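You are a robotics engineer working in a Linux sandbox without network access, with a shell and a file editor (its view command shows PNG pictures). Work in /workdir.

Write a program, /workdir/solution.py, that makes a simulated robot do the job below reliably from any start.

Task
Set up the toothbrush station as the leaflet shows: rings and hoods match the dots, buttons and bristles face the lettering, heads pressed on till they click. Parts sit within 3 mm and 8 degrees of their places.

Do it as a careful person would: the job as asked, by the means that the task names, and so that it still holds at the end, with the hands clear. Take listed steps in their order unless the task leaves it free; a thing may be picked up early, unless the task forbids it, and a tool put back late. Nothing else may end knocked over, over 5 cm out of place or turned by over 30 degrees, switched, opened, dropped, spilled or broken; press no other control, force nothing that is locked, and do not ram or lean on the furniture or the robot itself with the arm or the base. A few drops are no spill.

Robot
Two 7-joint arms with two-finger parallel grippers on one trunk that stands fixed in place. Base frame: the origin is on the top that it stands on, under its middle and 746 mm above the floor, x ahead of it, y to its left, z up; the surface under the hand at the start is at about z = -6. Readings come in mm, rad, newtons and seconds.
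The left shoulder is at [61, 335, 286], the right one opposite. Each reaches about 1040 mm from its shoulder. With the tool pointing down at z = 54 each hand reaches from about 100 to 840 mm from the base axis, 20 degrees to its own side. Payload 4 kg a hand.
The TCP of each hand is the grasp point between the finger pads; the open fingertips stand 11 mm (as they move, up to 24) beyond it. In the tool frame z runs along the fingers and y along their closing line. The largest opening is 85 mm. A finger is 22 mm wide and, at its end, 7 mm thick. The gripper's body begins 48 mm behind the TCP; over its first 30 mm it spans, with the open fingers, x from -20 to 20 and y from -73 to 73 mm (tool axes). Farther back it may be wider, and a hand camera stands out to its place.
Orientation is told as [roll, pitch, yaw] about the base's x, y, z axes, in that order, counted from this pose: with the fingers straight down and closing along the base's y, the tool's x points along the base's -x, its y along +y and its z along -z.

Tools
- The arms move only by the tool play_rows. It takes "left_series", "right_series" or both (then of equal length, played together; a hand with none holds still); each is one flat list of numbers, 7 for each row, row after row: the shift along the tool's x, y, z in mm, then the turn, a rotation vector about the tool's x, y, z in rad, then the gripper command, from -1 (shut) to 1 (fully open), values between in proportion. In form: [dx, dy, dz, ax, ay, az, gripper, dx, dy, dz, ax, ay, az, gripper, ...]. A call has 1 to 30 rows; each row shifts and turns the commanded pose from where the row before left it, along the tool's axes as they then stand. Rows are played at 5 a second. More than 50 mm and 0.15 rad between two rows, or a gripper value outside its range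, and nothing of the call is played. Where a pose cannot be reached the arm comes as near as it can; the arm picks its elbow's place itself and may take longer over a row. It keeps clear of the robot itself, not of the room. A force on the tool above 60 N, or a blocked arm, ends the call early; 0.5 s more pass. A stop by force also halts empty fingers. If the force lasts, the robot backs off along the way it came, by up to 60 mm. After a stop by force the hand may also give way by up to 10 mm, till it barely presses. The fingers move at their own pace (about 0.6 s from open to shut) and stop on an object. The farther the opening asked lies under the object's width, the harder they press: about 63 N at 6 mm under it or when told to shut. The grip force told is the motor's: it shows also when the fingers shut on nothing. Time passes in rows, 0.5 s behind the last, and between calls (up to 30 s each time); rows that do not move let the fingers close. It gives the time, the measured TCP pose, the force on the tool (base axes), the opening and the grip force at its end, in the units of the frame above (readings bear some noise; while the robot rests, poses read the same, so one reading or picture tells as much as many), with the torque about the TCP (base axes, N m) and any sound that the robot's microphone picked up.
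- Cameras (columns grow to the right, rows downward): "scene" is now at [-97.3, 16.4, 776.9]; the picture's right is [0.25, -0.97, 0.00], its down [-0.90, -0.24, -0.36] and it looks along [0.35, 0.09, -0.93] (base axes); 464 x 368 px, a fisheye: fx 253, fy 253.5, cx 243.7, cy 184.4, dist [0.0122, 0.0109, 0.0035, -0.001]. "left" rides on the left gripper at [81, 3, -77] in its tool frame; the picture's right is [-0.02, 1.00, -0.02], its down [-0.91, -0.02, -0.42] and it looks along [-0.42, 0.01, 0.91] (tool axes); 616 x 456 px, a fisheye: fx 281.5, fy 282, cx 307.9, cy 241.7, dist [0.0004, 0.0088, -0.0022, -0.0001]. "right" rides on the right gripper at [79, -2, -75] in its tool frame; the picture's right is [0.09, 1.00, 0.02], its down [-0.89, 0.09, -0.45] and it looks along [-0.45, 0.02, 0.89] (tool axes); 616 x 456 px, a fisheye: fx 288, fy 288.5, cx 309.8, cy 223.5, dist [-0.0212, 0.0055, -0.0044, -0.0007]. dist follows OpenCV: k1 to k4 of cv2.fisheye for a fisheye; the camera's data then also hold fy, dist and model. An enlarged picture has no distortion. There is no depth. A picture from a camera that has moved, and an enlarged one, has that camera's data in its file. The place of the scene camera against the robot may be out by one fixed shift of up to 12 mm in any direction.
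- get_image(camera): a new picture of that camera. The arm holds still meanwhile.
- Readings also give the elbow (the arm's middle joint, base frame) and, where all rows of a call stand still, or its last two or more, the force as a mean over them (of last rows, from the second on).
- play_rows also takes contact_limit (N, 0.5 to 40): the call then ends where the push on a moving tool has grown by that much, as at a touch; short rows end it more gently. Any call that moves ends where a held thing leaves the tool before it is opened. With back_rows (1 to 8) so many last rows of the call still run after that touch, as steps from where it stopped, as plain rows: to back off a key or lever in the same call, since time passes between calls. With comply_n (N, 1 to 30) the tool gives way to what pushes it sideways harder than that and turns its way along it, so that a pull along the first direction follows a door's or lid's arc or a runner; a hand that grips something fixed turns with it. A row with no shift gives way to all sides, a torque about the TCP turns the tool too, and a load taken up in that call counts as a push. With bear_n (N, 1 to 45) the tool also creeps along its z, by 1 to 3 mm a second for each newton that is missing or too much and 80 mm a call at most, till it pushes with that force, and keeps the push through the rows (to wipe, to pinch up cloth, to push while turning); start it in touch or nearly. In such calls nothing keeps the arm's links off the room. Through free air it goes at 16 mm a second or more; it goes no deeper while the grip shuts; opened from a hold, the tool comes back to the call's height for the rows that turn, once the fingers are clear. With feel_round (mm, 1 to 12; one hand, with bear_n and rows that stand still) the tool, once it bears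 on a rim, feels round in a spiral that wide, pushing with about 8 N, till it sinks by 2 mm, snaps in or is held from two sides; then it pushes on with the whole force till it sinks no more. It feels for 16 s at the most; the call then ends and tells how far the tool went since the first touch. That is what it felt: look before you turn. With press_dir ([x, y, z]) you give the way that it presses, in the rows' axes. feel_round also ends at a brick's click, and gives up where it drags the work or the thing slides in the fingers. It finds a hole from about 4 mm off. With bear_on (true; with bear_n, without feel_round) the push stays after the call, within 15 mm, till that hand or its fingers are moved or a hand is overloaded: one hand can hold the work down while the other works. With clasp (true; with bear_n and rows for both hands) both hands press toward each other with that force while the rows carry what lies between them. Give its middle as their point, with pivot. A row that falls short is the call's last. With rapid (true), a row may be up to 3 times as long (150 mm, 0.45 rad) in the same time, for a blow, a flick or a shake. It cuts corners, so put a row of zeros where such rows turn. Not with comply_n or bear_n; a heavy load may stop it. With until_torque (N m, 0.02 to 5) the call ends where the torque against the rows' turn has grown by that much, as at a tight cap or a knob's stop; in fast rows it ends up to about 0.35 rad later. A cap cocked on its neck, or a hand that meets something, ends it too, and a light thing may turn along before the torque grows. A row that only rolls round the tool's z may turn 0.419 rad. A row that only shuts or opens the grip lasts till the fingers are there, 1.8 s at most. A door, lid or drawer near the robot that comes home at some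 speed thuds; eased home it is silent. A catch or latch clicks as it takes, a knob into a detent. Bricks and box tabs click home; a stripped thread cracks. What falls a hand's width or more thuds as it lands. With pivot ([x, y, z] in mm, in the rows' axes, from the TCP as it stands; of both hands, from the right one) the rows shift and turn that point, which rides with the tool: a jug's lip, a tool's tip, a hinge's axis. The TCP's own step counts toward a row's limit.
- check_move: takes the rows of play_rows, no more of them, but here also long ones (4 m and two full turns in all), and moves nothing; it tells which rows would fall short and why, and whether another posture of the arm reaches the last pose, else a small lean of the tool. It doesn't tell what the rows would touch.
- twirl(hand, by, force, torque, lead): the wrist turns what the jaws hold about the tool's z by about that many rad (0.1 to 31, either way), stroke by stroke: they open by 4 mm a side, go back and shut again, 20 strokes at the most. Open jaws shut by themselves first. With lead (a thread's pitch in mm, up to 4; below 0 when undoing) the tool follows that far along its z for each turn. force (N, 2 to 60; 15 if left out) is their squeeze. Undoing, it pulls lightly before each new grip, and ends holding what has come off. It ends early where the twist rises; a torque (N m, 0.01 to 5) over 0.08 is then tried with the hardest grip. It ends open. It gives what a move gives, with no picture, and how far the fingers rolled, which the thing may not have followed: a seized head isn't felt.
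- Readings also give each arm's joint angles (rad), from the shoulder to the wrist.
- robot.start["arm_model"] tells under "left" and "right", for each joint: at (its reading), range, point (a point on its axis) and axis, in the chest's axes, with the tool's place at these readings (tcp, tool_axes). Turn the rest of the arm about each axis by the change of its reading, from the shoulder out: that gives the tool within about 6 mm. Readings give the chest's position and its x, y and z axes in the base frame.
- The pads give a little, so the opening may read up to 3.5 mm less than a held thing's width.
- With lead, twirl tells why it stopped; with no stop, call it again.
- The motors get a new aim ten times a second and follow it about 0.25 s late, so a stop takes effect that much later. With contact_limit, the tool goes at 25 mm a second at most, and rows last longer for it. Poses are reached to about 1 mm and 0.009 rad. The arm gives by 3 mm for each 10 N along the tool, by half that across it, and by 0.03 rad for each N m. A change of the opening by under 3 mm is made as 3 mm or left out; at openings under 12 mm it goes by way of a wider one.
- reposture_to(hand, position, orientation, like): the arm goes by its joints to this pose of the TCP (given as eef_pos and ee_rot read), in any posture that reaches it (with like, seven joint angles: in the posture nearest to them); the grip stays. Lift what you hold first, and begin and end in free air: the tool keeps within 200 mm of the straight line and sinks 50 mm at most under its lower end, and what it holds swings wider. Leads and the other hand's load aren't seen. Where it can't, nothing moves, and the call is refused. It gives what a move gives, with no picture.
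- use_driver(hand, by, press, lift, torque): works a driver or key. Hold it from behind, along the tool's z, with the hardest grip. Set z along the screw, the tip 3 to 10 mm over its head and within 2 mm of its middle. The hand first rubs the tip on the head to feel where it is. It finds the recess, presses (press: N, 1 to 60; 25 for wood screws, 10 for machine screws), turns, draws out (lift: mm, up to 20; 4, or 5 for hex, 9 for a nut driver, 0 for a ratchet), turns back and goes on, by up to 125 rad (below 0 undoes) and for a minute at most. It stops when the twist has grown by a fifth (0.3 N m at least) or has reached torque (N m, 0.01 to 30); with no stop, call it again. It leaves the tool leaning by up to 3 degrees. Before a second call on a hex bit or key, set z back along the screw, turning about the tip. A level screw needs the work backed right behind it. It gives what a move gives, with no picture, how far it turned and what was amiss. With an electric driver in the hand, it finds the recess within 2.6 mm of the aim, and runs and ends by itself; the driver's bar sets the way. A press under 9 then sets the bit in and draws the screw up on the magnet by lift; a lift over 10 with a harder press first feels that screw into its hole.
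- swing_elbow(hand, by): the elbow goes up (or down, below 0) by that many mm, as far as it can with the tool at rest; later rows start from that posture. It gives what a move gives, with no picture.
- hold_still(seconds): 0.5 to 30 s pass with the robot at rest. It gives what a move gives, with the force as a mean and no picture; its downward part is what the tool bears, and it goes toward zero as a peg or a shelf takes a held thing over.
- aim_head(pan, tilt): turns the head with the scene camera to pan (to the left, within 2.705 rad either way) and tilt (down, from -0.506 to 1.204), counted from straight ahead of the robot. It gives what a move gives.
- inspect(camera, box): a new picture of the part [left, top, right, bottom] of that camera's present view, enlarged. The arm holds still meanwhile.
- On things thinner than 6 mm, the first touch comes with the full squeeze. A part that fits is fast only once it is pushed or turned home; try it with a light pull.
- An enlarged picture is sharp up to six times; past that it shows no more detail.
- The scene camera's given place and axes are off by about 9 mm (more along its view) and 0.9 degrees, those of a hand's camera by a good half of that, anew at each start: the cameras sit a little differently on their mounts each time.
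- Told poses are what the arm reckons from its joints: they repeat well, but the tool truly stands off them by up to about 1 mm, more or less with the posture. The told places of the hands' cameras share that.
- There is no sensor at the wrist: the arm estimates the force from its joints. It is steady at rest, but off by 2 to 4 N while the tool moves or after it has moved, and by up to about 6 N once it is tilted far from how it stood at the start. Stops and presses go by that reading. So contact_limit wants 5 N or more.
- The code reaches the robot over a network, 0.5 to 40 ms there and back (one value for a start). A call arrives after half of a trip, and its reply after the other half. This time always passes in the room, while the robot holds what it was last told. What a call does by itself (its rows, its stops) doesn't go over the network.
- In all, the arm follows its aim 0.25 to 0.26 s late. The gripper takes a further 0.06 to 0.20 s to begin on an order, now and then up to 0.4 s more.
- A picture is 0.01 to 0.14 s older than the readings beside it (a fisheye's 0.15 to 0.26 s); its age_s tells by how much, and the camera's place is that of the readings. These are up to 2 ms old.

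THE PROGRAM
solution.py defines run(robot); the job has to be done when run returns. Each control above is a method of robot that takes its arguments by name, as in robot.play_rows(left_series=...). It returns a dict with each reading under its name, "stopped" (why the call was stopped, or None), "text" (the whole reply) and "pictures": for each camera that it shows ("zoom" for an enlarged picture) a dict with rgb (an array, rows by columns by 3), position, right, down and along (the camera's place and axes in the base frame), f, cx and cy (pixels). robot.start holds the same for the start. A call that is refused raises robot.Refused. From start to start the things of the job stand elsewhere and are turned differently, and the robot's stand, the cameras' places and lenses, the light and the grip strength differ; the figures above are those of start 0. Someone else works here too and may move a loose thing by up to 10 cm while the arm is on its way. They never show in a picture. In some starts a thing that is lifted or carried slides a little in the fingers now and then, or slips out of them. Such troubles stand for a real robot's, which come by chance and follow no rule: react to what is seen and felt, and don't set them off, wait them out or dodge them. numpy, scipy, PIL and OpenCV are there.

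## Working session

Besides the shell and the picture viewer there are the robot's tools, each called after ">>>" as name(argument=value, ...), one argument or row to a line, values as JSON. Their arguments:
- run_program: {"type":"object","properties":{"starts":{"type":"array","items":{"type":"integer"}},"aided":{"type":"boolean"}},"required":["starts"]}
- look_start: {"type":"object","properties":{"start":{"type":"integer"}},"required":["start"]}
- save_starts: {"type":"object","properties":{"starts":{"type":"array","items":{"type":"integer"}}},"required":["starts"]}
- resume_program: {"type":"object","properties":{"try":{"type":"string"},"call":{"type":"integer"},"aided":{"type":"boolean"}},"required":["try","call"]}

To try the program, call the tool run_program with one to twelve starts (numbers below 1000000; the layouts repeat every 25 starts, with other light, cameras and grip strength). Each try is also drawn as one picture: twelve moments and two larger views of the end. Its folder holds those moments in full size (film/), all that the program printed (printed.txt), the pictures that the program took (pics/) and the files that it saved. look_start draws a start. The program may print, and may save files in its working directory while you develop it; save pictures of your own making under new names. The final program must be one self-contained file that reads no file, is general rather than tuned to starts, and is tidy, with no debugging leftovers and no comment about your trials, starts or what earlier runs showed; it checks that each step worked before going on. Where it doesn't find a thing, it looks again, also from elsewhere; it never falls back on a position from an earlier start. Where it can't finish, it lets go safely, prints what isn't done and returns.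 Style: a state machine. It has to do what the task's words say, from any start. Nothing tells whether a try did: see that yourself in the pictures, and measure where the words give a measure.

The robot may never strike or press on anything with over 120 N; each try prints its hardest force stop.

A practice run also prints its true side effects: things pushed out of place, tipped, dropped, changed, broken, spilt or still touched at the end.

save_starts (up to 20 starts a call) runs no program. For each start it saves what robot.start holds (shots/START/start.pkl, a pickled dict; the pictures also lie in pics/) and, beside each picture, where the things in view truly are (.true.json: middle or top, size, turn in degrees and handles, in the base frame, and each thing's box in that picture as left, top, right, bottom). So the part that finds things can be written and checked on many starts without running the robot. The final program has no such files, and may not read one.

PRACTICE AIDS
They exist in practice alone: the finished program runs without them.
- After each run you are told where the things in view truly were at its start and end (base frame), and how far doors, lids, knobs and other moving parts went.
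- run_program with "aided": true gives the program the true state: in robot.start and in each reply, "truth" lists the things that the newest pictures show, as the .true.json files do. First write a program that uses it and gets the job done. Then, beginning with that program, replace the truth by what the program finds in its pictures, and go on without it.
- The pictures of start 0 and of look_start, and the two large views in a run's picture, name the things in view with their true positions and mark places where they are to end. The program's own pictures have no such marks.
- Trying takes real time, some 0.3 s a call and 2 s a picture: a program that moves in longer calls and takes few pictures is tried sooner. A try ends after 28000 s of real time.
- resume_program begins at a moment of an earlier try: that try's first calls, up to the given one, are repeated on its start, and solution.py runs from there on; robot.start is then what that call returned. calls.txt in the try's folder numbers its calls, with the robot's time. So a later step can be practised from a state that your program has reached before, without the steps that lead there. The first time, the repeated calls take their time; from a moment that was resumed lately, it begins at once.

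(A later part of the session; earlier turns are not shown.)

View /workdir/pics/a.png

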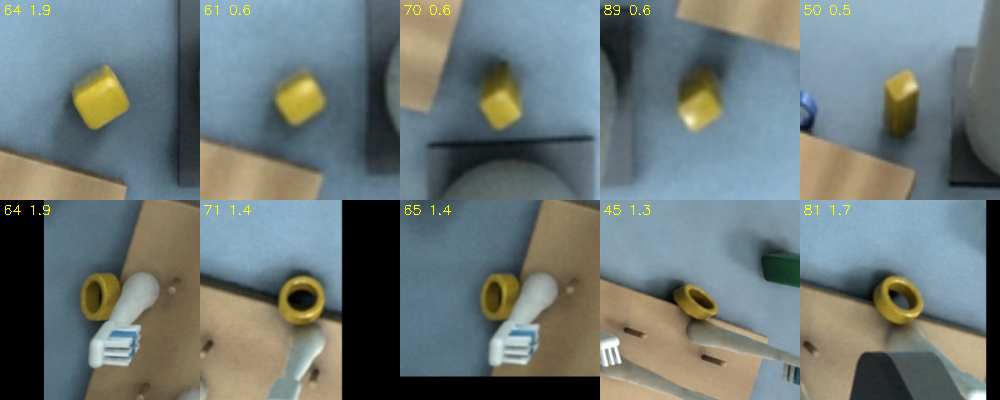

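```bash
cd /workdir && wc -l src/*.py && cat dev/u1.py && grep -n "def \|^class " src/*.py | sed -n 1,260p
```

```text
   133 src/a_geometry.py
   165 src/b_shapes.py
   145 src/c_view.py
   115 src/d_station.py
   169 src/e_fit.py
   244 src/f_find.py
    56 src/g_hand.py
   223 src/h_arm.py
   265 src/i_plan.py
   279 src/j_scene.py
   792 src/k_job.py
  2586 total
from lib import *
def first_job(run):
    f=sorted(glob.glob(f'/workdir/runs/{run}/job*'))[0]; return job(run,int(f.split('job')[-1][:4]))
def survey_views(run,j):
    V=load(run,tags=['SURVEY','CALIBRATE'],nums=range(0,175))
    for v in V: v.camera=[a for a in j.arms if a.name==v.camera.name][0].camera; v.settle()
    return V
if __name__=='__main__':
    run='079_start313'; j=first_job(run); V=survey_views(run,j); j.scene.parts=[]; j.scene.props.pop('rack')
    _a=Scene.adopt
    def ad(s,rated,count,least,views):
        if rated and rated[0].thing.colour: print(rated[0].thing,least,[(round(float(r),2),t.middle.round(),round(np.degrees(lean_of(t.pose)))) for r,t in sorted(rated,key=lambda e:-e.rating)[:4]])
        return _a(s,rated,count,least,views)
    Scene.adopt=ad
    j.find_missing(V,j.scene.area)
    ims=[]
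    for spot in ((153,-328,10),(308,-282,6)):
        t=Thing('hood',.93,shift(spot)@shift(Z*-13),'yellow')
        ims.append(np.hstack([draw(v,[],crop=ball(np.array(spot,float),35),size=200,text='%d %.1f'%(v.number,v.pixels_per_mm(t.middle))) for v in best_views(t,V,5,j.scene.robot)]))
    w=max(i.shape[1] for i in ims)
    cv2.imwrite('/workdir/pics/a.png',np.vstack([np.pad(i,((0,0),(0,w-i.shape[1]),(0,0))) for i in ims])[...,::-1])
src/a_geometry.py:25:def turn(vector):
src/a_geometry.py:32:def shift(vector):
src/a_geometry.py:38:def standing(position, yaw=0.0):
src/a_geometry.py:42:def at_height(pose, z):
src/a_geometry.py:46:def inverse(pose):
src/a_geometry.py:53:def apply(pose, points):
src/a_geometry.py:57:def rotvec(pose):
src/a_geometry.py:61:def apart(first, second, distance, angle):
src/a_geometry.py:66:def heading(vector):
src/a_geometry.py:70:def yaw_of(pose):
src/a_geometry.py:74:def lean_of(pose):
src/a_geometry.py:78:def wrap(angle, period=2 * np.pi):
src/a_geometry.py:82:def norm(vectors):
src/a_geometry.py:86:def unit(vectors):
src/a_geometry.py:90:def outline(z, half_x, half_y=None, corner=None, at=(0.0, 0.0), steps=7):
src/a_geometry.py:103:def corners(xs, ys, zs):
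src/a_geometry.py:107:def ball(centre, radius):
src/a_geometry.py:112:def area_round(points, margin):
src/a_geometry.py:116:def grid(xs, ys, z):
src/a_geometry.py:122:def peaks(score, radius, floor, most):
src/b_shapes.py:4:class Solid:
src/b_shapes.py:7:    def __init__(self, paint, *points, planes=None):
src/b_shapes.py:12:    def moved(self, pose):
src/b_shapes.py:15:    def scaled(self, scale):
src/b_shapes.py:19:    def skin(self, spacing):
src/b_shapes.py:29:    def holds(self, points, margin=0.0):
src/b_shapes.py:32:    def hides(self, points, eye, margin=0.0):
src/b_shapes.py:43:class Shape:
src/b_shapes.py:46:    def __init__(self, solids, marks=()):
src/b_shapes.py:53:    def scaled(self, scale):
src/b_shapes.py:58:def lathe(paint, *profile):
src/b_shapes.py:63:def loft(paint, *sections):
src/b_shapes.py:68:def squircle(z, half_x, half_y):
src/b_shapes.py:74:def on_front(y, z, *size):
src/b_shapes.py:123:class Thing:
src/b_shapes.py:126:    def __init__(self, kind, scale, pose, colour=None):
src/b_shapes.py:134:    def __str__(self):
src/b_shapes.py:137:    def at(self, pose):
src/b_shapes.py:143:    def grown(self, share):
src/b_shapes.py:147:    def middle(self):
src/b_shapes.py:151:    def bottom(self):
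src/b_shapes.py:155:    def top(self):
src/b_shapes.py:158:    def point(self, nominal):
src/b_shapes.py:161:    def points(self):
src/b_shapes.py:164:    def solids(self):
src/c_view.py:12:def sample(image, pixels):
src/c_view.py:22:def tone_of(rgb):
src/c_view.py:28:def ramp(value, zero, one):
src/c_view.py:32:def likenesses(tone):
src/c_view.py:44:class Camera:
src/c_view.py:47:    def __init__(self, name, picture):
src/c_view.py:58:    def project(self, points):
src/c_view.py:65:    def box(self, points):
src/c_view.py:73:def told_pose(picture):
src/c_view.py:80:class View:
src/c_view.py:85:    def __init__(self, camera, picture, screens=(), tcp=np.zeros(3), twists=np.zeros((7, 6))):
src/c_view.py:97:    def settle(self):
src/c_view.py:104:    def put(self, pose):
src/c_view.py:108:    def moved(self, change):
src/c_view.py:114:    def layer(self, paint):
src/c_view.py:128:    def share(self, paint, pixels):
src/c_view.py:131:    def brightness(self, points):
src/c_view.py:134:    def project(self, points):
src/c_view.py:138:    def contains(self, pixels, margin=2):
src/c_view.py:141:    def shows(self, points):
src/c_view.py:144:    def pixels_per_mm(self, points):
src/d_station.py:8:def dot_rows(view):
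src/d_station.py:31:def find_station(views):
src/d_station.py:38:def read_dot(view, station, index, reach):
src/d_station.py:68:def read_dots(views, station, reach):
src/d_station.py:74:def fit_cameras(sightings, station):
src/d_station.py:82:    def misfit(x):
src/d_station.py:101:def balance(views, station):
src/d_station.py:111:def dot_colours(sightings):
src/e_fit.py:19:def trace(curve, view):
src/e_fit.py:33:def contour(thing, view, blockers=()):
src/e_fit.py:60:def edges_near(view, edge, reach):
src/e_fit.py:79:def blur_of(view, edge):
src/e_fit.py:85:def looks_round(thing, views):
src/e_fit.py:92:def descend(errors, slopes, offsets, strength, blur, slack):
src/e_fit.py:105:def fit(thing, views, spread, blockers=(), frame=None, reach=5.0):
src/e_fit.py:116:    def moved():
src/e_fit.py:146:def agreement(thing, views, blockers=()):
src/e_fit.py:163:def best_fit(guesses, views, spread, blockers=(), frame=None):
src/f_find.py:13:def resting(thing, down):
src/f_find.py:21:def spun(thing, angle):
src/f_find.py:26:def coverage(paint, views, area, step, heights):
src/f_find.py:38:def blobs(thing, views, area, z):
src/f_find.py:50:def best_views(thing, views, most=5, blockers=()):
src/f_find.py:62:def contrast(thing, views, shifts, depth, blockers=()):
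src/f_find.py:80:def close_in(thing, views, blockers=(), period=0.0):
src/f_find.py:101:def paint_cloud(thing, views, area, step, height, relief):
src/f_find.py:110:def probes_of(thing, count, random):
src/f_find.py:120:def tumbled(thing, views, place, relief):
src/f_find.py:129:    def cells(points, turns, spots):
src/f_find.py:148:def strays(thing, views, area, relief):
src/f_find.py:158:def aligned(view, thing, spread, blockers=()):
src/f_find.py:163:def panel_darkness(handle, view, sight):
src/f_find.py:171:def mouth_darkness(hood, view):
src/f_find.py:183:def banding(head, views, blockers=()):
src/f_find.py:197:def shade(thing, views, blockers=()):
src/f_find.py:212:def rolls(head):
src/f_find.py:221:def oriented(thing, views, blockers=()):
src/g_hand.py:6:def hand_pose(position, azimuth, tilt=0.0):
src/g_hand.py:11:def tip_reach(opening):
src/g_hand.py:17:def finger_solids(opening):
src/g_hand.py:22:        def plate(half, *section):
src/g_hand.py:49:def hand_skin(opening):
src/g_hand.py:55:def lowest_point(pose, opening):
src/h_arm.py:9:class Halted(Exception):
src/h_arm.py:13:class Arm:
src/h_arm.py:16:    def __init__(self, robot, name):
src/h_arm.py:36:    def read(self, reply):
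src/h_arm.py:46:    def wrist(self, pose):
src/h_arm.py:50:    def posture(self, pose, strict=True):
src/h_arm.py:67:    def reached(self, posture):
src/h_arm.py:74:    def twists(self):
src/h_arm.py:80:    def overhead(self, pose):
src/h_arm.py:89:    def arc(self, goal, least=0):
src/h_arm.py:100:    def rows(self, poses, speed, turn_speed):
src/h_arm.py:112:    def series(self, rows):
src/h_arm.py:116:    def play(self, rows, goal, **options):
src/h_arm.py:128:    def move(self, *poses, speed=240.0, turn_speed=0.73, settle=0):
src/h_arm.py:132:    def back_off(self):
src/h_arm.py:139:    def raise_elbow(self):
src/h_arm.py:143:    def feel(self, pose):
src/h_arm.py:150:    def bear(self, force):
src/h_arm.py:156:    def ease(self):
src/h_arm.py:160:    def grip(self, opening):
src/h_arm.py:164:    def swing(self, pose, posture=None, splits=3):
src/h_arm.py:183:    def manages(self, poses):
src/h_arm.py:188:    def follow(self, poses, loaded=False):
src/h_arm.py:201:    def viewpoint(self, target, distance, azimuth, tilt):
src/h_arm.py:207:    def before_lens(self, points):
src/h_arm.py:210:    def faces(self, point):
src/h_arm.py:215:    def solids(self):
src/h_arm.py:218:    def look(self, points):
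src/i_plan.py:48:class Move(collections.namedtuple("Move", "cost arm part spin grasp goal width opening brace", defaults=[None])):
src/i_plan.py:54:    def pick(self):
src/i_plan.py:58:    def clearance(self):
src/i_plan.py:63:def centred(held, grasp):
src/i_plan.py:69:class Prism:
src/i_plan.py:74:    def __init__(self, points, berth=0.0):
src/i_plan.py:86:    def beside(self, points):
src/i_plan.py:90:    def gap(self, points):
src/i_plan.py:97:def crowding(points, prisms):
src/i_plan.py:111:def route(arm, goal, body, prisms, least, via=()):
src/i_plan.py:135:def strain(arm, pose):
src/i_plan.py:155:def grasps_of(part, spare):
src/i_plan.py:173:def varied(grasp, part, offset, cant, pitch, skew):
src/i_plan.py:179:def overreach(pose, width, part):
src/i_plan.py:184:def raised(grasp, part):
src/i_plan.py:190:def spins(kind):
src/i_plan.py:194:def best_hold(arm, part, grasp, prisms):
src/i_plan.py:217:def plan_move(part, goals, obstacles, stops=(), seating=True):
src/i_plan.py:254:def rock(arm, foot, axis, cycles, twist=0.0, rise=0.0, swivel=0.0):
src/i_plan.py:261:def untwist(handle, rack):
src/j_scene.py:9:class Scene:
src/j_scene.py:12:    def __init__(self, station, shoulders):
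src/j_scene.py:21:    def station(self):
src/j_scene.py:25:    def table(self):
src/j_scene.py:29:    def lay_top(self, pose):
src/j_scene.py:36:    def things(self, *but):
src/j_scene.py:39:    def blockers(self, thing, *but):
src/j_scene.py:45:    def prisms(self, *but):
src/j_scene.py:56:    def courses(self, start, goal):
src/j_scene.py:64:    def risk(self, poses, body):
src/j_scene.py:74:    def relief(self, points, *but):
src/j_scene.py:88:    def find_top(self, views):
src/j_scene.py:106:    def find_leaflet(self, views):
src/j_scene.py:119:    def find_board(self, views):
src/j_scene.py:132:    def find_rack(self, handle, views):
src/j_scene.py:152:    def floors(self, model, area):
src/j_scene.py:163:    def flat_guesses(self, model, count, views, area, sides):
src/j_scene.py:175:    def leaning_guesses(self, model, views):
src/j_scene.py:184:    def appraise(self, thing, views, spread):
src/j_scene.py:193:    def rate(self, guesses, views, spread):
src/j_scene.py:203:    def misses_at(self, thing):
src/j_scene.py:206:    def adopt(self, rated, count, least, views):
src/j_scene.py:216:    def leads(self, rated):
src/j_scene.py:224:    def free_poses(self, part, sides):
src/j_scene.py:233:    def taken(self, thing):
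src/j_scene.py:240:    def rack_of(self, part):
src/j_scene.py:245:    def rack_rose(self, views, handle, rise):
src/j_scene.py:256:    def in_sight(self, thing, view):
src/j_scene.py:260:    def track(self, thing, views, spread):
src/j_scene.py:273:    def gone(self, thing, view):
src/k_job.py:35:class Seat:
src/k_job.py:38:    def __init__(self, kind, offset, colour=None, below=None, after=None):
src/k_job.py:49:    def __str__(self):
src/k_job.py:53:    def ready(self):
src/k_job.py:57:    def fresh(self):
src/k_job.py:62:    def covered(self):
src/k_job.py:66:    def takes(self, part):
src/k_job.py:69:    def stack(self):
src/k_job.py:73:    def goal(self, station):
src/k_job.py:77:    def holds(self, part, station):
src/k_job.py:85:    def bed(self, station):
src/k_job.py:91:def seats_for(colours):
src/k_job.py:101:class Job:
src/k_job.py:104:    def __init__(self, robot):
src/k_job.py:126:    def run(self):
src/k_job.py:138:    def other(self, arm):
src/k_job.py:141:    def parking(self, arm):
src/k_job.py:146:    def stow(self, arm):
src/k_job.py:156:    def nearer(self, spot):
src/k_job.py:159:    def park(self, arm):
src/k_job.py:164:    def engage(self, arm):
src/k_job.py:168:    def travel(self, goal, *load):
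src/k_job.py:182:    def look_round(self, spot, radius, looks, ahead=0.0):
src/k_job.py:199:    def loose(self):
src/k_job.py:202:    def unexamined(self):
src/k_job.py:205:    def missing(self):
src/k_job.py:210:    def find_seated(self, views):
src/k_job.py:220:    def find_missing(self, views, area, enough=SURE):
src/k_job.py:242:    def look_near(self, thing, enough):
src/k_job.py:251:    def lose(self, part):
src/k_job.py:257:    def holding(self):
src/k_job.py:261:    def place(self):
src/k_job.py:267:    def obstacles(self, arm, *but):
src/k_job.py:272:    def plan(self, part, goals, *but, **options):
src/k_job.py:275:    def can_pick(self, part, limit, *but, coming=()):
src/k_job.py:280:    def candidates(self, seat):
src/k_job.py:286:    def jam(self, part):
src/k_job.py:290:    def plan_twist(self, seat):
src/k_job.py:300:    def plan_wrench(self, part, goal):
src/k_job.py:313:    def plan_seating(self, seat):
src/k_job.py:318:    def plan_detour(self, seat):
src/k_job.py:327:    def plan_aside(self, part):
src/k_job.py:333:    def plan_clearing(self, seat):
src/k_job.py:347:    def plan_ahead(self, _):
src/k_job.py:361:    def locate(self):
src/k_job.py:375:    def settle_in(self, station):
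src/k_job.py:381:    def prepare(self):
src/k_job.py:393:    def survey(self):
src/k_job.py:408:    def calibrate(self):
src/k_job.py:435:    def find(self):
src/k_job.py:446:    def choose(self):
src/k_job.py:477:    def examine(self):
src/k_job.py:491:    def approach(self):
src/k_job.py:513:    def grasp(self):
src/k_job.py:535:    def twist(self):
src/k_job.py:557:    def wrench(self):
src/k_job.py:569:    def gripping(self, move):
src/k_job.py:587:    def lift(self):
src/k_job.py:611:    def carry(self):
src/k_job.py:615:    def aim(self):
src/k_job.py:643:    def insert(self):
src/k_job.py:655:    def miss(self, again, weight=1):
src/k_job.py:675:    def press(self):
src/k_job.py:690:    def release(self):
src/k_job.py:702:    def verify(self):
src/k_job.py:710:    def inspect(self):
src/k_job.py:744:    def search(self):
src/k_job.py:751:    def recover(self):
src/k_job.py:775:    def finish(self):
src/k_job.py:791:def run(robot):
```

```bash
cd /workdir && cat src/j_scene.py src/f_find.py
```

```text
# ---------------------------------------------------------------- what is where

TOP_HALVES = (670, 450)
LEAFLET_STAIRS = (0, 4, 10, 19, 31, 46, 64, 86, 108, 130, 153)  # the steps that stand in for its slope
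TRUNK = [lathe("foot", (-10, 50), (45, 50)), Solid("block", corners((-80, 50), (-35, 35), (45, 112))),
         Solid("mast", corners((-100, 25), (-25, 25), (112, 800)))]


class Scene:
    """The parts, and the props among which they stand: station, leaflet, board and rack."""

    def __init__(self, station, shoulders):
        self.robot = TRUNK + [lathe("arm", (-300, 55), (55, 55)).moved(shift(shoulder)) for shoulder in shoulders]
        self.props = {"station": station}
        self.parts = []
        self.vacated = []  # the places where parts have been missed
        self.walls = []
        self.lay_top(station.pose @ shift(Y * 60))

    @property
    def station(self):
        return self.props["station"]

    @property
    def table(self):
        """The height of the table's top."""
        return self.station.pose[2, 3]

    def lay_top(self, pose):
        """Takes the table's top to lie at a pose, with the area to search on it and walls at its back and its left."""
        x, y = TOP_HALVES
        self.area = area_round(apply(pose, [X * x, X * -x, Y * y, Y * -y]), 0)
        self.top, *self.walls[:] = (Prism(apply(pose, corners(xs, ys, [800]))) for xs, ys in (
            ((-x, x), (-y, y)), ((-x, 2 * x), (y, 2 * y)), ((-x, -2 * x), (-2 * y, y))))

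    def things(self, *but):
        return [thing for thing in (*self.props.values(), *self.parts) if thing not in but]

    def blockers(self, thing, *but):
        """The solids that may hide some of a thing."""
        near = [other for other in self.things(thing, *but) if other.top > thing.bottom + 1
                and norm(other.middle - thing.middle) < 2 * other.shape.radius + thing.shape.radius + 60]
        return self.robot + [solid for other in near for solid in other.solids()]

    def prisms(self, *but):
        """The room that a hand has to keep out of."""
        prisms = [Prism(solid.points, 7) for solid in self.robot]
        for thing in self.things(*but):
            if thing.kind == "leaflet":
                prisms += [Prism(thing.point(corners((-212, 212), (front, 188), [4 + 1.73 * back])), min(front / 8, 6))
                           for front, back in zip(LEAFLET_STAIRS, LEAFLET_STAIRS[1:])]
            else:
                prisms += [Prism(solid.points) for solid in thing.solids()]
        return prisms

    def courses(self, start, goal):
        """Points to go by from a start to a goal: none, or such that lead along the station's front or back."""
        (start_x, *_), (goal_x, *_) = apply(inverse(self.station.pose), [start, goal])
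        yield ()
        for y in (-110, 115):
            via = apply(self.station.pose, [(np.clip(start_x, -215, 215), y, 0), (goal_x, y, 0)])
            yield from (via, via[1:])

    def risk(self, poses, body):
        """How bad a way is for a load: its length, with more weight where it is high or above an awkward place."""
        spots = np.array(poses)[:, :3, 3]
        posts = [Prism(solid.points) for solid in self.robot] + self.walls
        props = [Prism(self.props[kind].points()) for kind in self.props.keys() & {"station", "leaflet"}]
        room = np.min([post.beside(spots) - 40 for post in posts] + [prop.beside(spots) for prop in props], 0)
        weights = 0.1 + spots[:, 2] / 1000 + ramp(room, 50, 0)
        grazes = any(post.gap(apply(pose, body)) < 12 for pose in poses[1:-1] for post in posts)
        return norm(np.diff(spots, axis=0)) @ weights[1:] + 1000 * grazes

    def relief(self, points, *but):
        """The heights of what lies under points, wells and open vessels included."""
        heights = np.full(points.shape[:-1], self.table)
        for thing in self.things(*but):
            for prism in (Prism(solid.points, -1.5) for solid in thing.solids()):
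                inside = prism.beside(points)
                tops = np.where(inside < 0, prism.top, self.table)
                if thing.kind in ("tray", "beaker") and lean_of(thing.pose) < 0.3:
                    tops[inside < -1] = thing.bottom + 2
                for rim, _ in thing.shape.marks[-len(WELLS):] if thing.kind in ("station", "rack") else ():
                    tops[Prism(apply(thing.pose, rim), 1.5).beside(points) < 0] -= 21 * thing.scale
                heights = np.maximum(heights, tops)
        return heights

    def find_top(self, views):
        """The table's top is the rectangle of the commonest tint round the station."""
        step, area = 10.0, area_round(self.station.middle[None], 900)
        plane = grid(*(np.arange(low, high, step) for low, high in area.T), self.table)
        tints = np.array([(tone_of(sample(view.rgb, view.project(plane))) - view.camera.white)[..., :2] for view in views])
        shares = np.array([view.shows(plane) for view in views], float)
        shares /= shares.sum(0) + 0.1
        near = norm(plane - self.station.middle) < 480
        counts, (edges, _) = np.histogramdd(tints[:, near].reshape(-1, 2), 200, [(-1, 1)] * 2, weights=shares[:, near].ravel())
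        own = edges[list(np.unravel_index(cv2.GaussianBlur(counts, None, 4).argmax(), counts.shape))]
        votes = np.float32((ramp(norm(tints - own), 0.14, 0.02) * shares).sum(0))
        turns = [standing(self.station.middle, yaw) @ shift(-self.station.middle)
                 for yaw in yaw_of(self.station.pose) + np.arange(-0.3, 0.3, 0.01)]
        scores = np.array([cv2.blur(sample(votes, (apply(turned, plane)[..., :2] - area[0]) / step),
                                    [round(2 * half / step) for half in TOP_HALVES]) for turned in turns])
        which, *cell = np.unravel_index((scores * (norm(plane - self.station.middle) < 130)).argmax(), scores.shape)
        self.lay_top(turns[which] @ shift(plane[tuple(cell)] - (X + Y) * step / 2))

    def find_leaflet(self, views):
        """The leaflet stands behind the station and faces about the same way."""
        model = spun(resting(Thing("leaflet", 1.0, np.eye(4)), -Z), yaw_of(self.station.pose) - 0.55)
        guesses = [model.at(shift(place) @ model.pose) for place in self.station.point(corners((-270, -90, 90, 270), (240, 400), [0]))]
        rough, standout = max((close_in(guess, best_views(guess, views, 12), period=1.3) for guess in guesses),
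                              key=lambda found: found[1])
        if standout > 0.35:
            views = best_views(rough, views, 12)
            sizes = [rough.grown(share).at(rough.pose @ shift(X * share * end))
                     for share in (0, -0.04, 0.04, -0.08, 0.08, -0.12, 0.12) for end in (-210, 210)]
            self.props["leaflet"] = max((fit(size, views, (5, 5, 0, 0, 0, 0.05), reach=6) for size in sizes),
                                        key=lambda leaflet: agreement(leaflet, views)[0])

    def find_board(self, views):
        """The board is the wooden rectangle of about its size."""
        step, size = 2.0, np.ptp(SHAPES["board"].points, axis=0)
        wood = (coverage("wood", views, self.area, step, [self.table + size[2]]) > 0.4).astype(np.uint8)
        for operation, cells in ((cv2.MORPH_OPEN, 3), (cv2.MORPH_CLOSE, 21), (cv2.MORPH_OPEN, 41)):
            wood = cv2.morphologyEx(wood, operation, cv2.getStructuringElement(cv2.MORPH_ELLIPSE, (cells, cells)))
        for border in cv2.findContours(wood, cv2.RETR_EXTERNAL, cv2.CHAIN_APPROX_NONE)[0]:
            centre, sides, angle = cv2.minAreaRect(border)
            scale = np.r_[max(sides) * step, min(sides) * step, size[2]] / size
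            if np.abs(scale - 1).max() < 0.25:
                yaw = np.radians(angle) + QUARTER * (sides[0] < sides[1])
                self.props["board"] = Thing("board", scale, standing((*(self.area[0] + step * np.array(centre)), self.table), yaw))

    def find_rack(self, handle, views):
        """Finds the rack round a handle that stands in it.

        If it has turned about that handle, so have the others; if it stands elsewhere, they have to be found anew."""
        foot, old = handle.pose[:3, 3], self.rack_of(handle)
        model = Thing("rack", self.station.scale, np.eye(4))
        sockets = [apply(inverse(old.pose), foot)] if old else model.point(RACK_SOCKETS[:2])
        yaws = yaw_of(old.pose) + np.arange(-1, 1, 0.05) if old else np.arange(0, 2 * np.pi, 0.05)
        guesses = [model.at(at_height(standing(foot, yaw) @ shift(-socket), self.table)) for socket in sockets for yaw in yaws]
        views = best_views(handle, views, 6, self.robot)
        standouts = np.array([contrast(guess, views, np.zeros((1, 3)), 4)[0] for guess in guesses])
        if standouts.max() > 0.25:
            rack = fit(guesses[standouts.argmax()], views, (2, 2, 0, 0, 0, 0.03), self.blockers(handle, old) + handle.solids())
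            for part in [part for part in self.parts if part is not handle and self.rack_of(part)]:
                if old:
                    part.pose = rack.pose @ inverse(old.pose) @ part.pose
                else:
                    self.parts.remove(part)
            self.props["rack"] = rack

    def floors(self, model, area):
        """Where a part may rest: (height, area, test of a place) for the table and the top of each prop."""
        tops = {kind: Prism(prop.points()) for kind, prop in self.props.items()}
        yield self.table, area, lambda place: all(top.beside(place) > -8 for top in tops.values())
        if model.kind == "handle" and lean_of(model.pose) < 0.1:
            yield self.table + RACK_SOCKETS[0, 2] * model.scale, area, lambda place: tops["station"].beside(place) > 0
        for kind in tops.keys() - {"leaflet"}:
            within = np.clip(area_round(self.props[kind].points(), 25), *area)
            if np.ptp(within, axis=0).min() > 20:
                yield tops[kind].top, within, lambda place, top=tops[kind]: top.beside(place) < 10

    def flat_guesses(self, model, count, views, area, sides):
        """Where a part may lie on one of these sides."""
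        for side in sides:
            model = resting(model, side)
            period = 2 * np.pi / (SYMMETRY[model.kind] if side[2] else 1)
            for z, within, bears in self.floors(model, area):
                things = (model.at(shift(place + Z * z) @ model.pose) for place in blobs(model, views, within, z) if bears(place))
                for thing in itertools.islice(itertools.filterfalse(self.taken, things), count + 6):
                    thing, standout = close_in(thing, best_views(thing, views, 5, self.robot), self.blockers(thing), period)
                    if standout > 0.15:
                        yield thing

    def leaning_guesses(self, model, views):
        """How a handle may lean in each of the rack's sockets."""
        rack, angles = self.props.get("rack"), np.linspace(-0.28, 0.28, 15)
        for socket in RACK_SOCKETS if rack and model.kind == "handle" else ():
            pivot = standing(rack.point(socket) + Z * 10, yaw_of(rack.pose))
            guesses = [model.at(pivot @ turn(lean) @ shift(Z * -9)) for lean in corners(angles, angles, [0])]
            near = best_views(model.at(pivot), views, 5, self.robot)
            yield max(guesses, key=lambda guess: contrast(guess, near, np.zeros((1, 3)), 3)[0])

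    def appraise(self, thing, views, spread):
        """A guess fitted to the views, and how well they bear it out. Each earlier miss at its place counts against it."""
        views, blockers = best_views(thing, views, 5, self.robot), self.blockers(thing)
        thing = fit(thing, views, spread, blockers, reach=2 * spread[2] + 1.5)
        edges, standout = agreement(thing, views, blockers)[0], contrast(thing, views, np.zeros((1, 3)), 1.2, blockers)[0]
        if thing.kind == "tray":
            standout *= 0.7 + 0.1 * thing.pose[2, 2]
        return Rated(edges + standout / 2 - 0.1 * max(self.misses_at(thing) - 1, 0), thing)

    def rate(self, guesses, views, spread):
        """Appraises guesses. The best one, if it leaves doubt, is nudged about for a better fit."""
        rated = [self.appraise(guess, views, spread) for guess in guesses if not self.taken(guess)]
        for nudge in SCATTER[1:, :6] * spread if rated else ():
            rating, thing = max(rated, key=lambda entry: entry.rating)
            if 0.4 < rating < 1:
                change = shift(thing.middle + nudge[:3] * thing.shape.radius / 25) @ turn(nudge[3:] / 3) @ shift(-thing.middle)
                rated.append(self.appraise(thing.at(change @ thing.pose), views, spread))
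        return rated

    def misses_at(self, thing):
        return sum(norm(thing.middle - spot) < 12 for spot in self.vacated)

    def adopt(self, rated, count, least, views):
        """Adds up to count of the best rated things to the parts, and returns them."""
        found = []
        for rating, thing in sorted(rated, key=lambda entry: -entry.rating):
            if len(found) < count and rating > least and not self.taken(thing):
                thing.pose = oriented(thing, best_views(thing, views, 10, self.robot), self.blockers(thing)).pose
                found.append(thing)
                self.parts.append(thing)
        return found

    def leads(self, rated):
        """The best of the rated things, at two places at most, that are worth a closer look."""
        things = []
        for rating, thing in sorted(rated, key=lambda entry: -entry.rating):
            if rating > 0.5 and all(norm(thing.middle - other.middle) > 80 for other in things) and not self.taken(thing):
                things.append(thing)
        return things[:2]

    def free_poses(self, part, sides):
        """Poses of a part resting on these sides, at a few places on the table with room round them."""
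        plane = grid(np.arange(150, 500, 20), np.arange(-460, 400, 20), self.table)
        room = np.min([-self.top.beside(plane) - 50]
                      + [prism.beside(plane) - min(prism.top, 300) / 6 for prism in self.prisms(part)], 0)
        rests = [resting(part, side).pose for side in sides]
        return [standing(plane[index], yaw) @ rest for index in peaks(room, 5, 25, 5) for rest in rests
                for yaw in np.arange(0, 6.2 / (SYMMETRY[part.kind] if abs(rest[2, 2]) > 0.9 else 1), np.pi / 6)]

    def taken(self, thing):
        """Whether a thing's place is off the table, or filled by a known part, a prop or the robot."""
        solids = self.robot + [solid for part in self.parts for solid in part.solids()]
        return (self.top.beside(thing.middle) > -20 or any(norm(part.middle - thing.middle) < 13 for part in self.parts)
                or self.relief(thing.middle[None], self.props.get("leaflet"), *self.parts)[0] > thing.middle[2]
                or any(solid.holds(thing.middle, 3) for solid in solids))

    def rack_of(self, part):
        """The rack, if this part stands in it."""
        rack = self.props.get("rack")
< truncated lines 243-253 >
...s, shift(foot))
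        return (apply(seen.pose @ inverse(rack.pose), foot) - foot)[2] > rise / 2

    def in_sight(self, thing, view):
        """The share of a thing's contour that other things leave open to a view."""
        return len(contour(thing, view, self.blockers(thing)).points) / (len(contour(thing, view).points) + 1)

    def track(self, thing, views, spread):
        """Fits a thing anew if the last view that can show it has it about there. Returns False if it hasn't."""
        views = [view for view in views if self.in_sight(thing, view) > 0.3]
        if not views:
            return True
        blockers = self.blockers(thing)
        found = best_fit([thing, close_in(thing, views, blockers)[0]], views, spread, blockers)
        edges, paint = agreement(found, views[-1:], blockers)
        there = edges > (0.5 if paint > 0.15 else 0.8)
        if there:
            thing.pose = found.pose
        return there

    def gone(self, thing, view):
        """Whether a view shows a thing's place clearly, and empty."""
        if view.shows(thing.points()).mean() < 0.9 or self.in_sight(thing, view) < 0.7:
            return False
        blockers = self.blockers(thing)
        edges, paint = agreement(fit(thing, [view], ON_SUPPORT, blockers), [view], blockers)
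        return edges + paint / 2 < 0.35
# ---------------------------------------------------------------- finding things

# The sides, other than the foot, on which a part can lie.
SIDES = {"timer": (X,), "beaker": (X, Z), "ring": (X,), "tray": (X, Y, Z), "hood": (X, Y, Z),
         "handle": (X, -X, Y, -Y), "head": (X, -X, Y, -Y)}

# The faces round a head's brush: x and y on each, where it looks, and how much a band there speaks for the pose.
HEAD_FACES = (((-3.2, 0, 3.2), [-12], -Y, 1), ((-3, 0, 3), [3.1], Y, -1),
              ([4.5], (-5, -8, -11), X, 1), ([-4.5], (-5, -8, -11), -X, 1),
              ([5.7], (-1, 1.5), X, -0.5), ([-5.7], (-1, 1.5), -X, -0.5))


def resting(thing, down):
    """The thing lying on that side, with its middle above the origin."""
    planes = ConvexHull(thing.shape.points - thing.shape.middle).equations
    face = planes[(planes[:, :3] @ down / -planes[:, 3]).argmax()]
    roll = unit(np.cross(face[:3], -Z) + 1e-6 * X) * np.arccos(np.clip(-face[2], -1, 1))
    return thing.at(shift(Z * -face[3]) @ turn(roll) @ shift(-thing.shape.middle))


def spun(thing, angle):
    """The thing turned about the upright line through its middle."""
    return thing.at(standing(thing.middle, angle) @ shift(-thing.middle) @ thing.pose)


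def coverage(paint, views, area, step, heights):
    """A map of an area (two corners), indexed [y, x]: the share of the views that show a paint at these heights."""
    cells = tuple(int(count) + 1 for count in (area[1] - area[0]) / step)
    sums = np.zeros((2, *cells[::-1]), np.float32)
    for view, z in itertools.product(views, heights):
        plane = np.array([[step, 0, area[0][0]], [0, step, area[0][1]], [0, 0, z], [0, 0, 1]])
        for total, layer in zip(sums, (paint, "clear")):
            total += cv2.warpPerspective(view.layer(layer), view.matrix @ plane, cells,
                                         flags=cv2.INTER_NEAREST | cv2.WARP_INVERSE_MAP)
    return sums[0] / (sums[1] + 75 * len(heights))


def blobs(thing, views, area, z):
    """Places in an area at which all views show about as much of the paint as this thing has."""
    points = np.vstack([solid.points for solid in thing.solids() if solid.paint == thing.shape.solids[0].paint])
    size = np.sqrt(ConvexHull(points[:, :2]).volume / np.pi)
    step = max(size / 8, 2.5)
    low, height = z + points[:, 2].min(), np.ptp(points[:, 2])
    levels = np.array((0.2, 0.5, 0.8) if height > 2.5 * size else (0.6,))
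    votes = coverage(thing.paint, views, area, step, low + levels * height) ** 2
    score = cv2.GaussianBlur(votes, (0, 0), 0.6 * size / step) - cv2.GaussianBlur(votes, (0, 0), 1.6 * size / step)
    return [np.r_[area[0] + step * np.array(index[::-1]), 0] for index in peaks(score, int(size / step), 0.006, 30)]


def best_views(thing, views, most=5, blockers=()):
    """The few views that show a thing most fully and sharply."""
    points = thing.points()[::len(thing.shape.points) // 24 + 1]
    worth = []
    for view in views:
        seen = view.shows(points)
        for solid in blockers if seen.any() else ():
            seen &= ~solid.hides(points, view.eye)
        worth.append(seen.mean() ** 2 * view.pixels_per_mm(thing.middle))
    return [views[index] for index in np.argsort(worth)[::-1][:most] if worth[index] > 0.02]


def contrast(thing, views, shifts, depth, blockers=()):
    """For each shift of a thing, how much more of its paint lies inside its contour than outside."""
    total, weight = np.zeros(len(shifts)), 6.0
    wall = 12 * (thing.kind == "tray")  # its outside may look as black as its inside
    for view in views:
        edge = contour(thing, view, blockers)
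        some = np.flatnonzero(edge.painted)[::edge.painted.sum() // 48 + 1]
        pixels = view.project(edge.points[some] + shifts[:, None])
        zoom = view.pixels_per_mm(edge.points[some])[:, None]
        across = edge.normals[some] * np.maximum(depth * zoom, 1.5)
        beyond = pixels + 1.3 * across + edge.normals[some] * zoom * wall
        inside, outside = view.share(thing.paint, np.stack([pixels - across, beyond]))
        seen = view.share("clear", beyond)
        total += ((inside - outside) * seen).sum(1)
        weight = weight + seen.sum(1)
    return total / weight


def close_in(thing, views, blockers=(), period=0.0):
    """The thing shifted and turned on its support to where it stands out most, and how much it does."""
    radius = norm((thing.points() - thing.middle)[:, :2]).max()
    step = max(radius / 10, 1.5)
    angles = np.linspace(0, period, int(period * radius / step / 2) + 1, endpoint=False) if period > 1 else [0]
    growths = [0]
    for count in (4, 2, 2, 2):
        span = np.arange(-count, count + 1) * step
        shifts = grid(span, span, 0).reshape(-1, 3)
        options = [spun(thing, angle).grown(growth) for angle in angles for growth in growths]
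        scores = np.array([contrast(option, views, shifts, max(step, 1.2), blockers) for option in options])
        which, where = np.unravel_index(scores.argmax(), scores.shape)
        thing = options[which].at(shift(shifts[where]) @ options[which].pose)
        if scores.max() < 0.15 or step < 1:
            break
        changes = np.array([0, -1, 1]) * step / radius
        angles, growths = changes if period > 1 else [0], changes / 2 if thing.kind == "leaflet" else [0]
        step /= 2
    return thing, scores.max()


def paint_cloud(thing, views, area, step, height, relief):
    """The relief of an area, and a block of cells [z, y, x] on it: how many views show a thing's paint there."""
    paints = {"white": ("white", "bright"), "black": ("black", "dark")}.get(thing.paint, [thing.paint])
    xs, ys = (low + step * np.arange(int((high - low) / step) + 1) for low, high in area.T)
    ground = relief(grid(xs, ys, 0))
    return ground, np.array([np.mean([coverage(paint, views, area, step, [z]) for paint in paints], 0) ** 3 * (z > ground)
                             for z in ground.min() + np.arange(0, height, step)])


def probes_of(thing, count, random):
    """Points of a thing's frame: so many within its painted bulk, and as many just outside it."""
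    bulk = [solid for solid in thing.shape.solids if thing.kind != "handle" or solid.paint == "white"]
    points = random.uniform(thing.shape.points.min(0) - 7, thing.shape.points.max(0) + 7, (100 * count, 3))
    bore = 7.4 * thing.scale if thing.kind == "ring" else -np.inf
    core, near, far = (np.any([solid.holds(points, margin) for solid in bulk], 0) & (norm(points[:, :2]) > bore - margin)
                       for margin in (-0.5, 2, 7))
    return np.array([points[core][:count], points[far & ~near][:count]])


def tumbled(thing, views, place, relief):
    """Guesses near a place, turned any way and let down on the relief, that best fill the thing's paint in the views."""
    radius, random = thing.shape.radius, np.random.default_rng(0)
    step, area = max(radius / 30, 1.5), area_round(place[None], 2 * radius + 20)
    ground, cloud = paint_cloud(thing, views, area, step, 2 * radius + 40, relief)
    probes = probes_of(thing, 60, random)
    centre = probes[0].mean(0)
    skin = np.vstack([solid.skin(radius / 5) for solid in thing.shape.solids])

    def cells(points, turns, spots):
        points = spots[:, None] + (points.reshape(-1, 3) - centre) @ turns.inv().as_matrix()
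        indices = (points - (*area[0], ground.min()))[..., ::-1] / step + 0.5
        return points[..., 2].T, tuple(np.clip(indices, 0, np.array(cloud.shape) - 1).astype(int).T)

    for _ in range(5):
        turns = Rotation.from_quat(random.normal(size=(600, 4)))
        spots = place + random.normal(size=(600, 3)) * (radius / 3 + 8)
        for scatter in 0.5 * 0.75 ** np.arange(12):
            heights, indices = cells(skin, turns, spots)
            spots[:, 2] += (ground[indices[1:]] - heights).max(0)
            inside, outside = cloud[cells(probes, turns, spots)[1]].reshape(*probes.shape[:2], -1).mean(1)
            kept = np.repeat(np.argsort(0.6 * outside - inside + 0.002 * spots[:, 2])[:10], 20)
            best = shift(spots[kept[0]]) @ turn(turns[kept[0]].as_rotvec())
            turns = Rotation.from_rotvec(random.normal(size=(len(kept), 3)) * scatter) * turns[kept]
            spots = spots[kept] + random.normal(size=(len(kept), 3)) * scatter * radius / 3
        yield from (thing.at(best @ turn(Y * flip) @ shift(-centre)) for flip in (0, np.pi))


def strays(thing, views, area, relief):
    """Guesses of where in an area a thing has come to lie or lean, whichever way."""
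    step = 4.0
    ground, cloud = paint_cloud(thing, views, area, step, 70, relief)
    score = cv2.GaussianBlur(cloud.max(0), (0, 0), 1.2) - cv2.GaussianBlur(cloud.max(0), (0, 0), 6)
    for index in peaks(score, int(thing.shape.radius / step / 1.5), 0.03, 6):
        place = np.r_[area[0] + step * np.array(index[::-1]), ground[index]]
        yield from tumbled(thing, best_views(thing.at(shift(place)), views, 6), place, relief)


def aligned(view, thing, spread, blockers=()):
    """A view moved so that it shows a thing just where that is known to be."""
    return view.moved(thing.pose @ inverse(fit(thing, [view], spread, blockers).pose))


def panel_darkness(handle, view, sight):
    """Points on a handle's panel and beside it, and how plainly the panel is the darker."""
    stripes = ((2, -14.7), (10, -12), (-10, -12))[:2 + (sight[1] < -0.5)]
    points = handle.point([corners([x * np.sign(sight[0])], [y], range(40, 84, 4)) for x, y in stripes])
    panel, *beside = view.brightness(points)
    return points[:2], ramp(np.min(beside, 0) - panel, 0.12, 0.42)


def mouth_darkness(hood, view):
    """Points in a hood's mouth and on its rim, and how plainly it is open there.

    Both ends of a lying hood are dark, but only its mouth is uneven."""
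    curve, _ = hood.shape.marks[0]
    points = apply(hood.pose, [curve + unit(curve) * offset for offset in (-3.5, 1)])
    if abs(hood.pose[2, 2]) < 0.7:
        return points, ramp(view.brightness(hood.point(grid(range(-6, 7), range(-7, 8), 0))).std(), 0.11, 0.25)
    mouth, rim = view.brightness(points)
    return points, ramp(np.median(rim - mouth), 0.45, 1)


def banding(head, views, blockers=()):
    """The evidence that the blue band shows across a head's bristles, and not across its back."""
    evidence = 0.0
    for view, (xs, ys, facing, sense) in itertools.product(views, HEAD_FACES):
        points = head.point([corners(xs, ys, [z]) for z in (66.3, 59.5, 73.2)])
        pixels = view.project(points)
        seen = view.contains(pixels).all(0) * max(unit(view.eye - points[0, 0]) @ head.pose[:3, :3] @ facing, 0)
        for solid in (*view.screens, *blockers) if seen.any() else ():
            seen *= ~solid.hides(points, view.eye).any(0)
        band, *beside = tone_of(sample(view.rgb, pixels)) @ (-1, 1, 0)
        evidence += ((sense * ramp(band - np.max(beside, 0), 0.1, 0.4) - 0.3 * (sense > 0)) * seen).mean()
    return evidence


def shade(thing, views, blockers=()):
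    """The evidence that a handle's panel or a hood's mouth is dark wherever it should show."""
    curve, facing = thing.shape.marks[0]
    evidence = 0.0
    for view in views:
        sight = unit(apply(inverse(thing.pose), view.eye) - curve.mean(0))
        points, darkness = panel_darkness(thing, view, sight) if thing.kind == "handle" else mouth_darkness(thing, view)
        seen = view.shows(points).all(0)
        for solid in blockers if sight @ facing > 0.05 else ():
            seen &= ~solid.hides(points, view.eye).any(0)
        if thing.kind == "handle" or seen.mean() > 0.9:
            evidence += ramp(sight @ facing, 0.05, 0.35) * ((darkness - 0.35) * seen).mean()
    return evidence


def rolls(head):
    """Turns of a lying head about its own axis, also with the brush kept as high as it rests."""
    brush = np.vstack([solid.points for solid in head.shape.solids[2:]])
    up, middle = head.pose[2, :3], shift(head.shape.middle)
    for roll in (turn(Z * angle) for angle in np.arange(8) * np.pi / 4):
        rise = (brush @ up).min() - (apply(roll, brush) @ up).min()
        yield from (inverse(middle) @ turn(np.cross(Z, up) * pitch) @ roll @ middle for pitch in (0, rise / 72))


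def oriented(thing, views, blockers=()):
    """Of the ways round that give about the same contour, the one that the views bear out."""
    if thing.kind == "handle":
        twists = [turn(Z * angle) for angle in np.arange(12) * np.pi / 6]
        views = [aligned(view, thing, (1.5, 1.5, 1, 0, 0, 0), blockers) for view in views]
    elif thing.kind == "hood":
        twists = [turn(X * flip) @ turn(Z * angle) for flip in (0, np.pi) for angle in (0, QUARTER)]
    elif thing.kind == "head" and lean_of(thing.pose) < 0.3:
        twists = [standing(Y * y, angle) @ shift(Y * -y) for y in (-2.6, 2) for angle in np.arange(6) * np.pi / 3]
    elif thing.kind == "head":
        twists = rolls(thing)
    elif thing.kind == "tray" and lean_of(thing.pose) > 0.5:
        twists = [turn(X * QUARTER * quarters) for quarters in range(4)]
    else:
        return thing
    middle = shift(thing.shape.middle)
    options = []
    for twist in twists:
        option = thing.at(thing.pose @ middle @ twist @ inverse(middle))
        option.pose = shift(Z * (thing.bottom - option.bottom)) @ option.pose
        options.append(fit(option, views, ON_SUPPORT, blockers))
    evidence = {"handle": shade, "hood": shade, "head": banding}.get(thing.kind, lambda *_: 0)
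    return max(options, key=lambda option: 4 * agreement(option, views, blockers)[0] + 0.1 * (option is options[0])
               + evidence(option, views, blockers))
```

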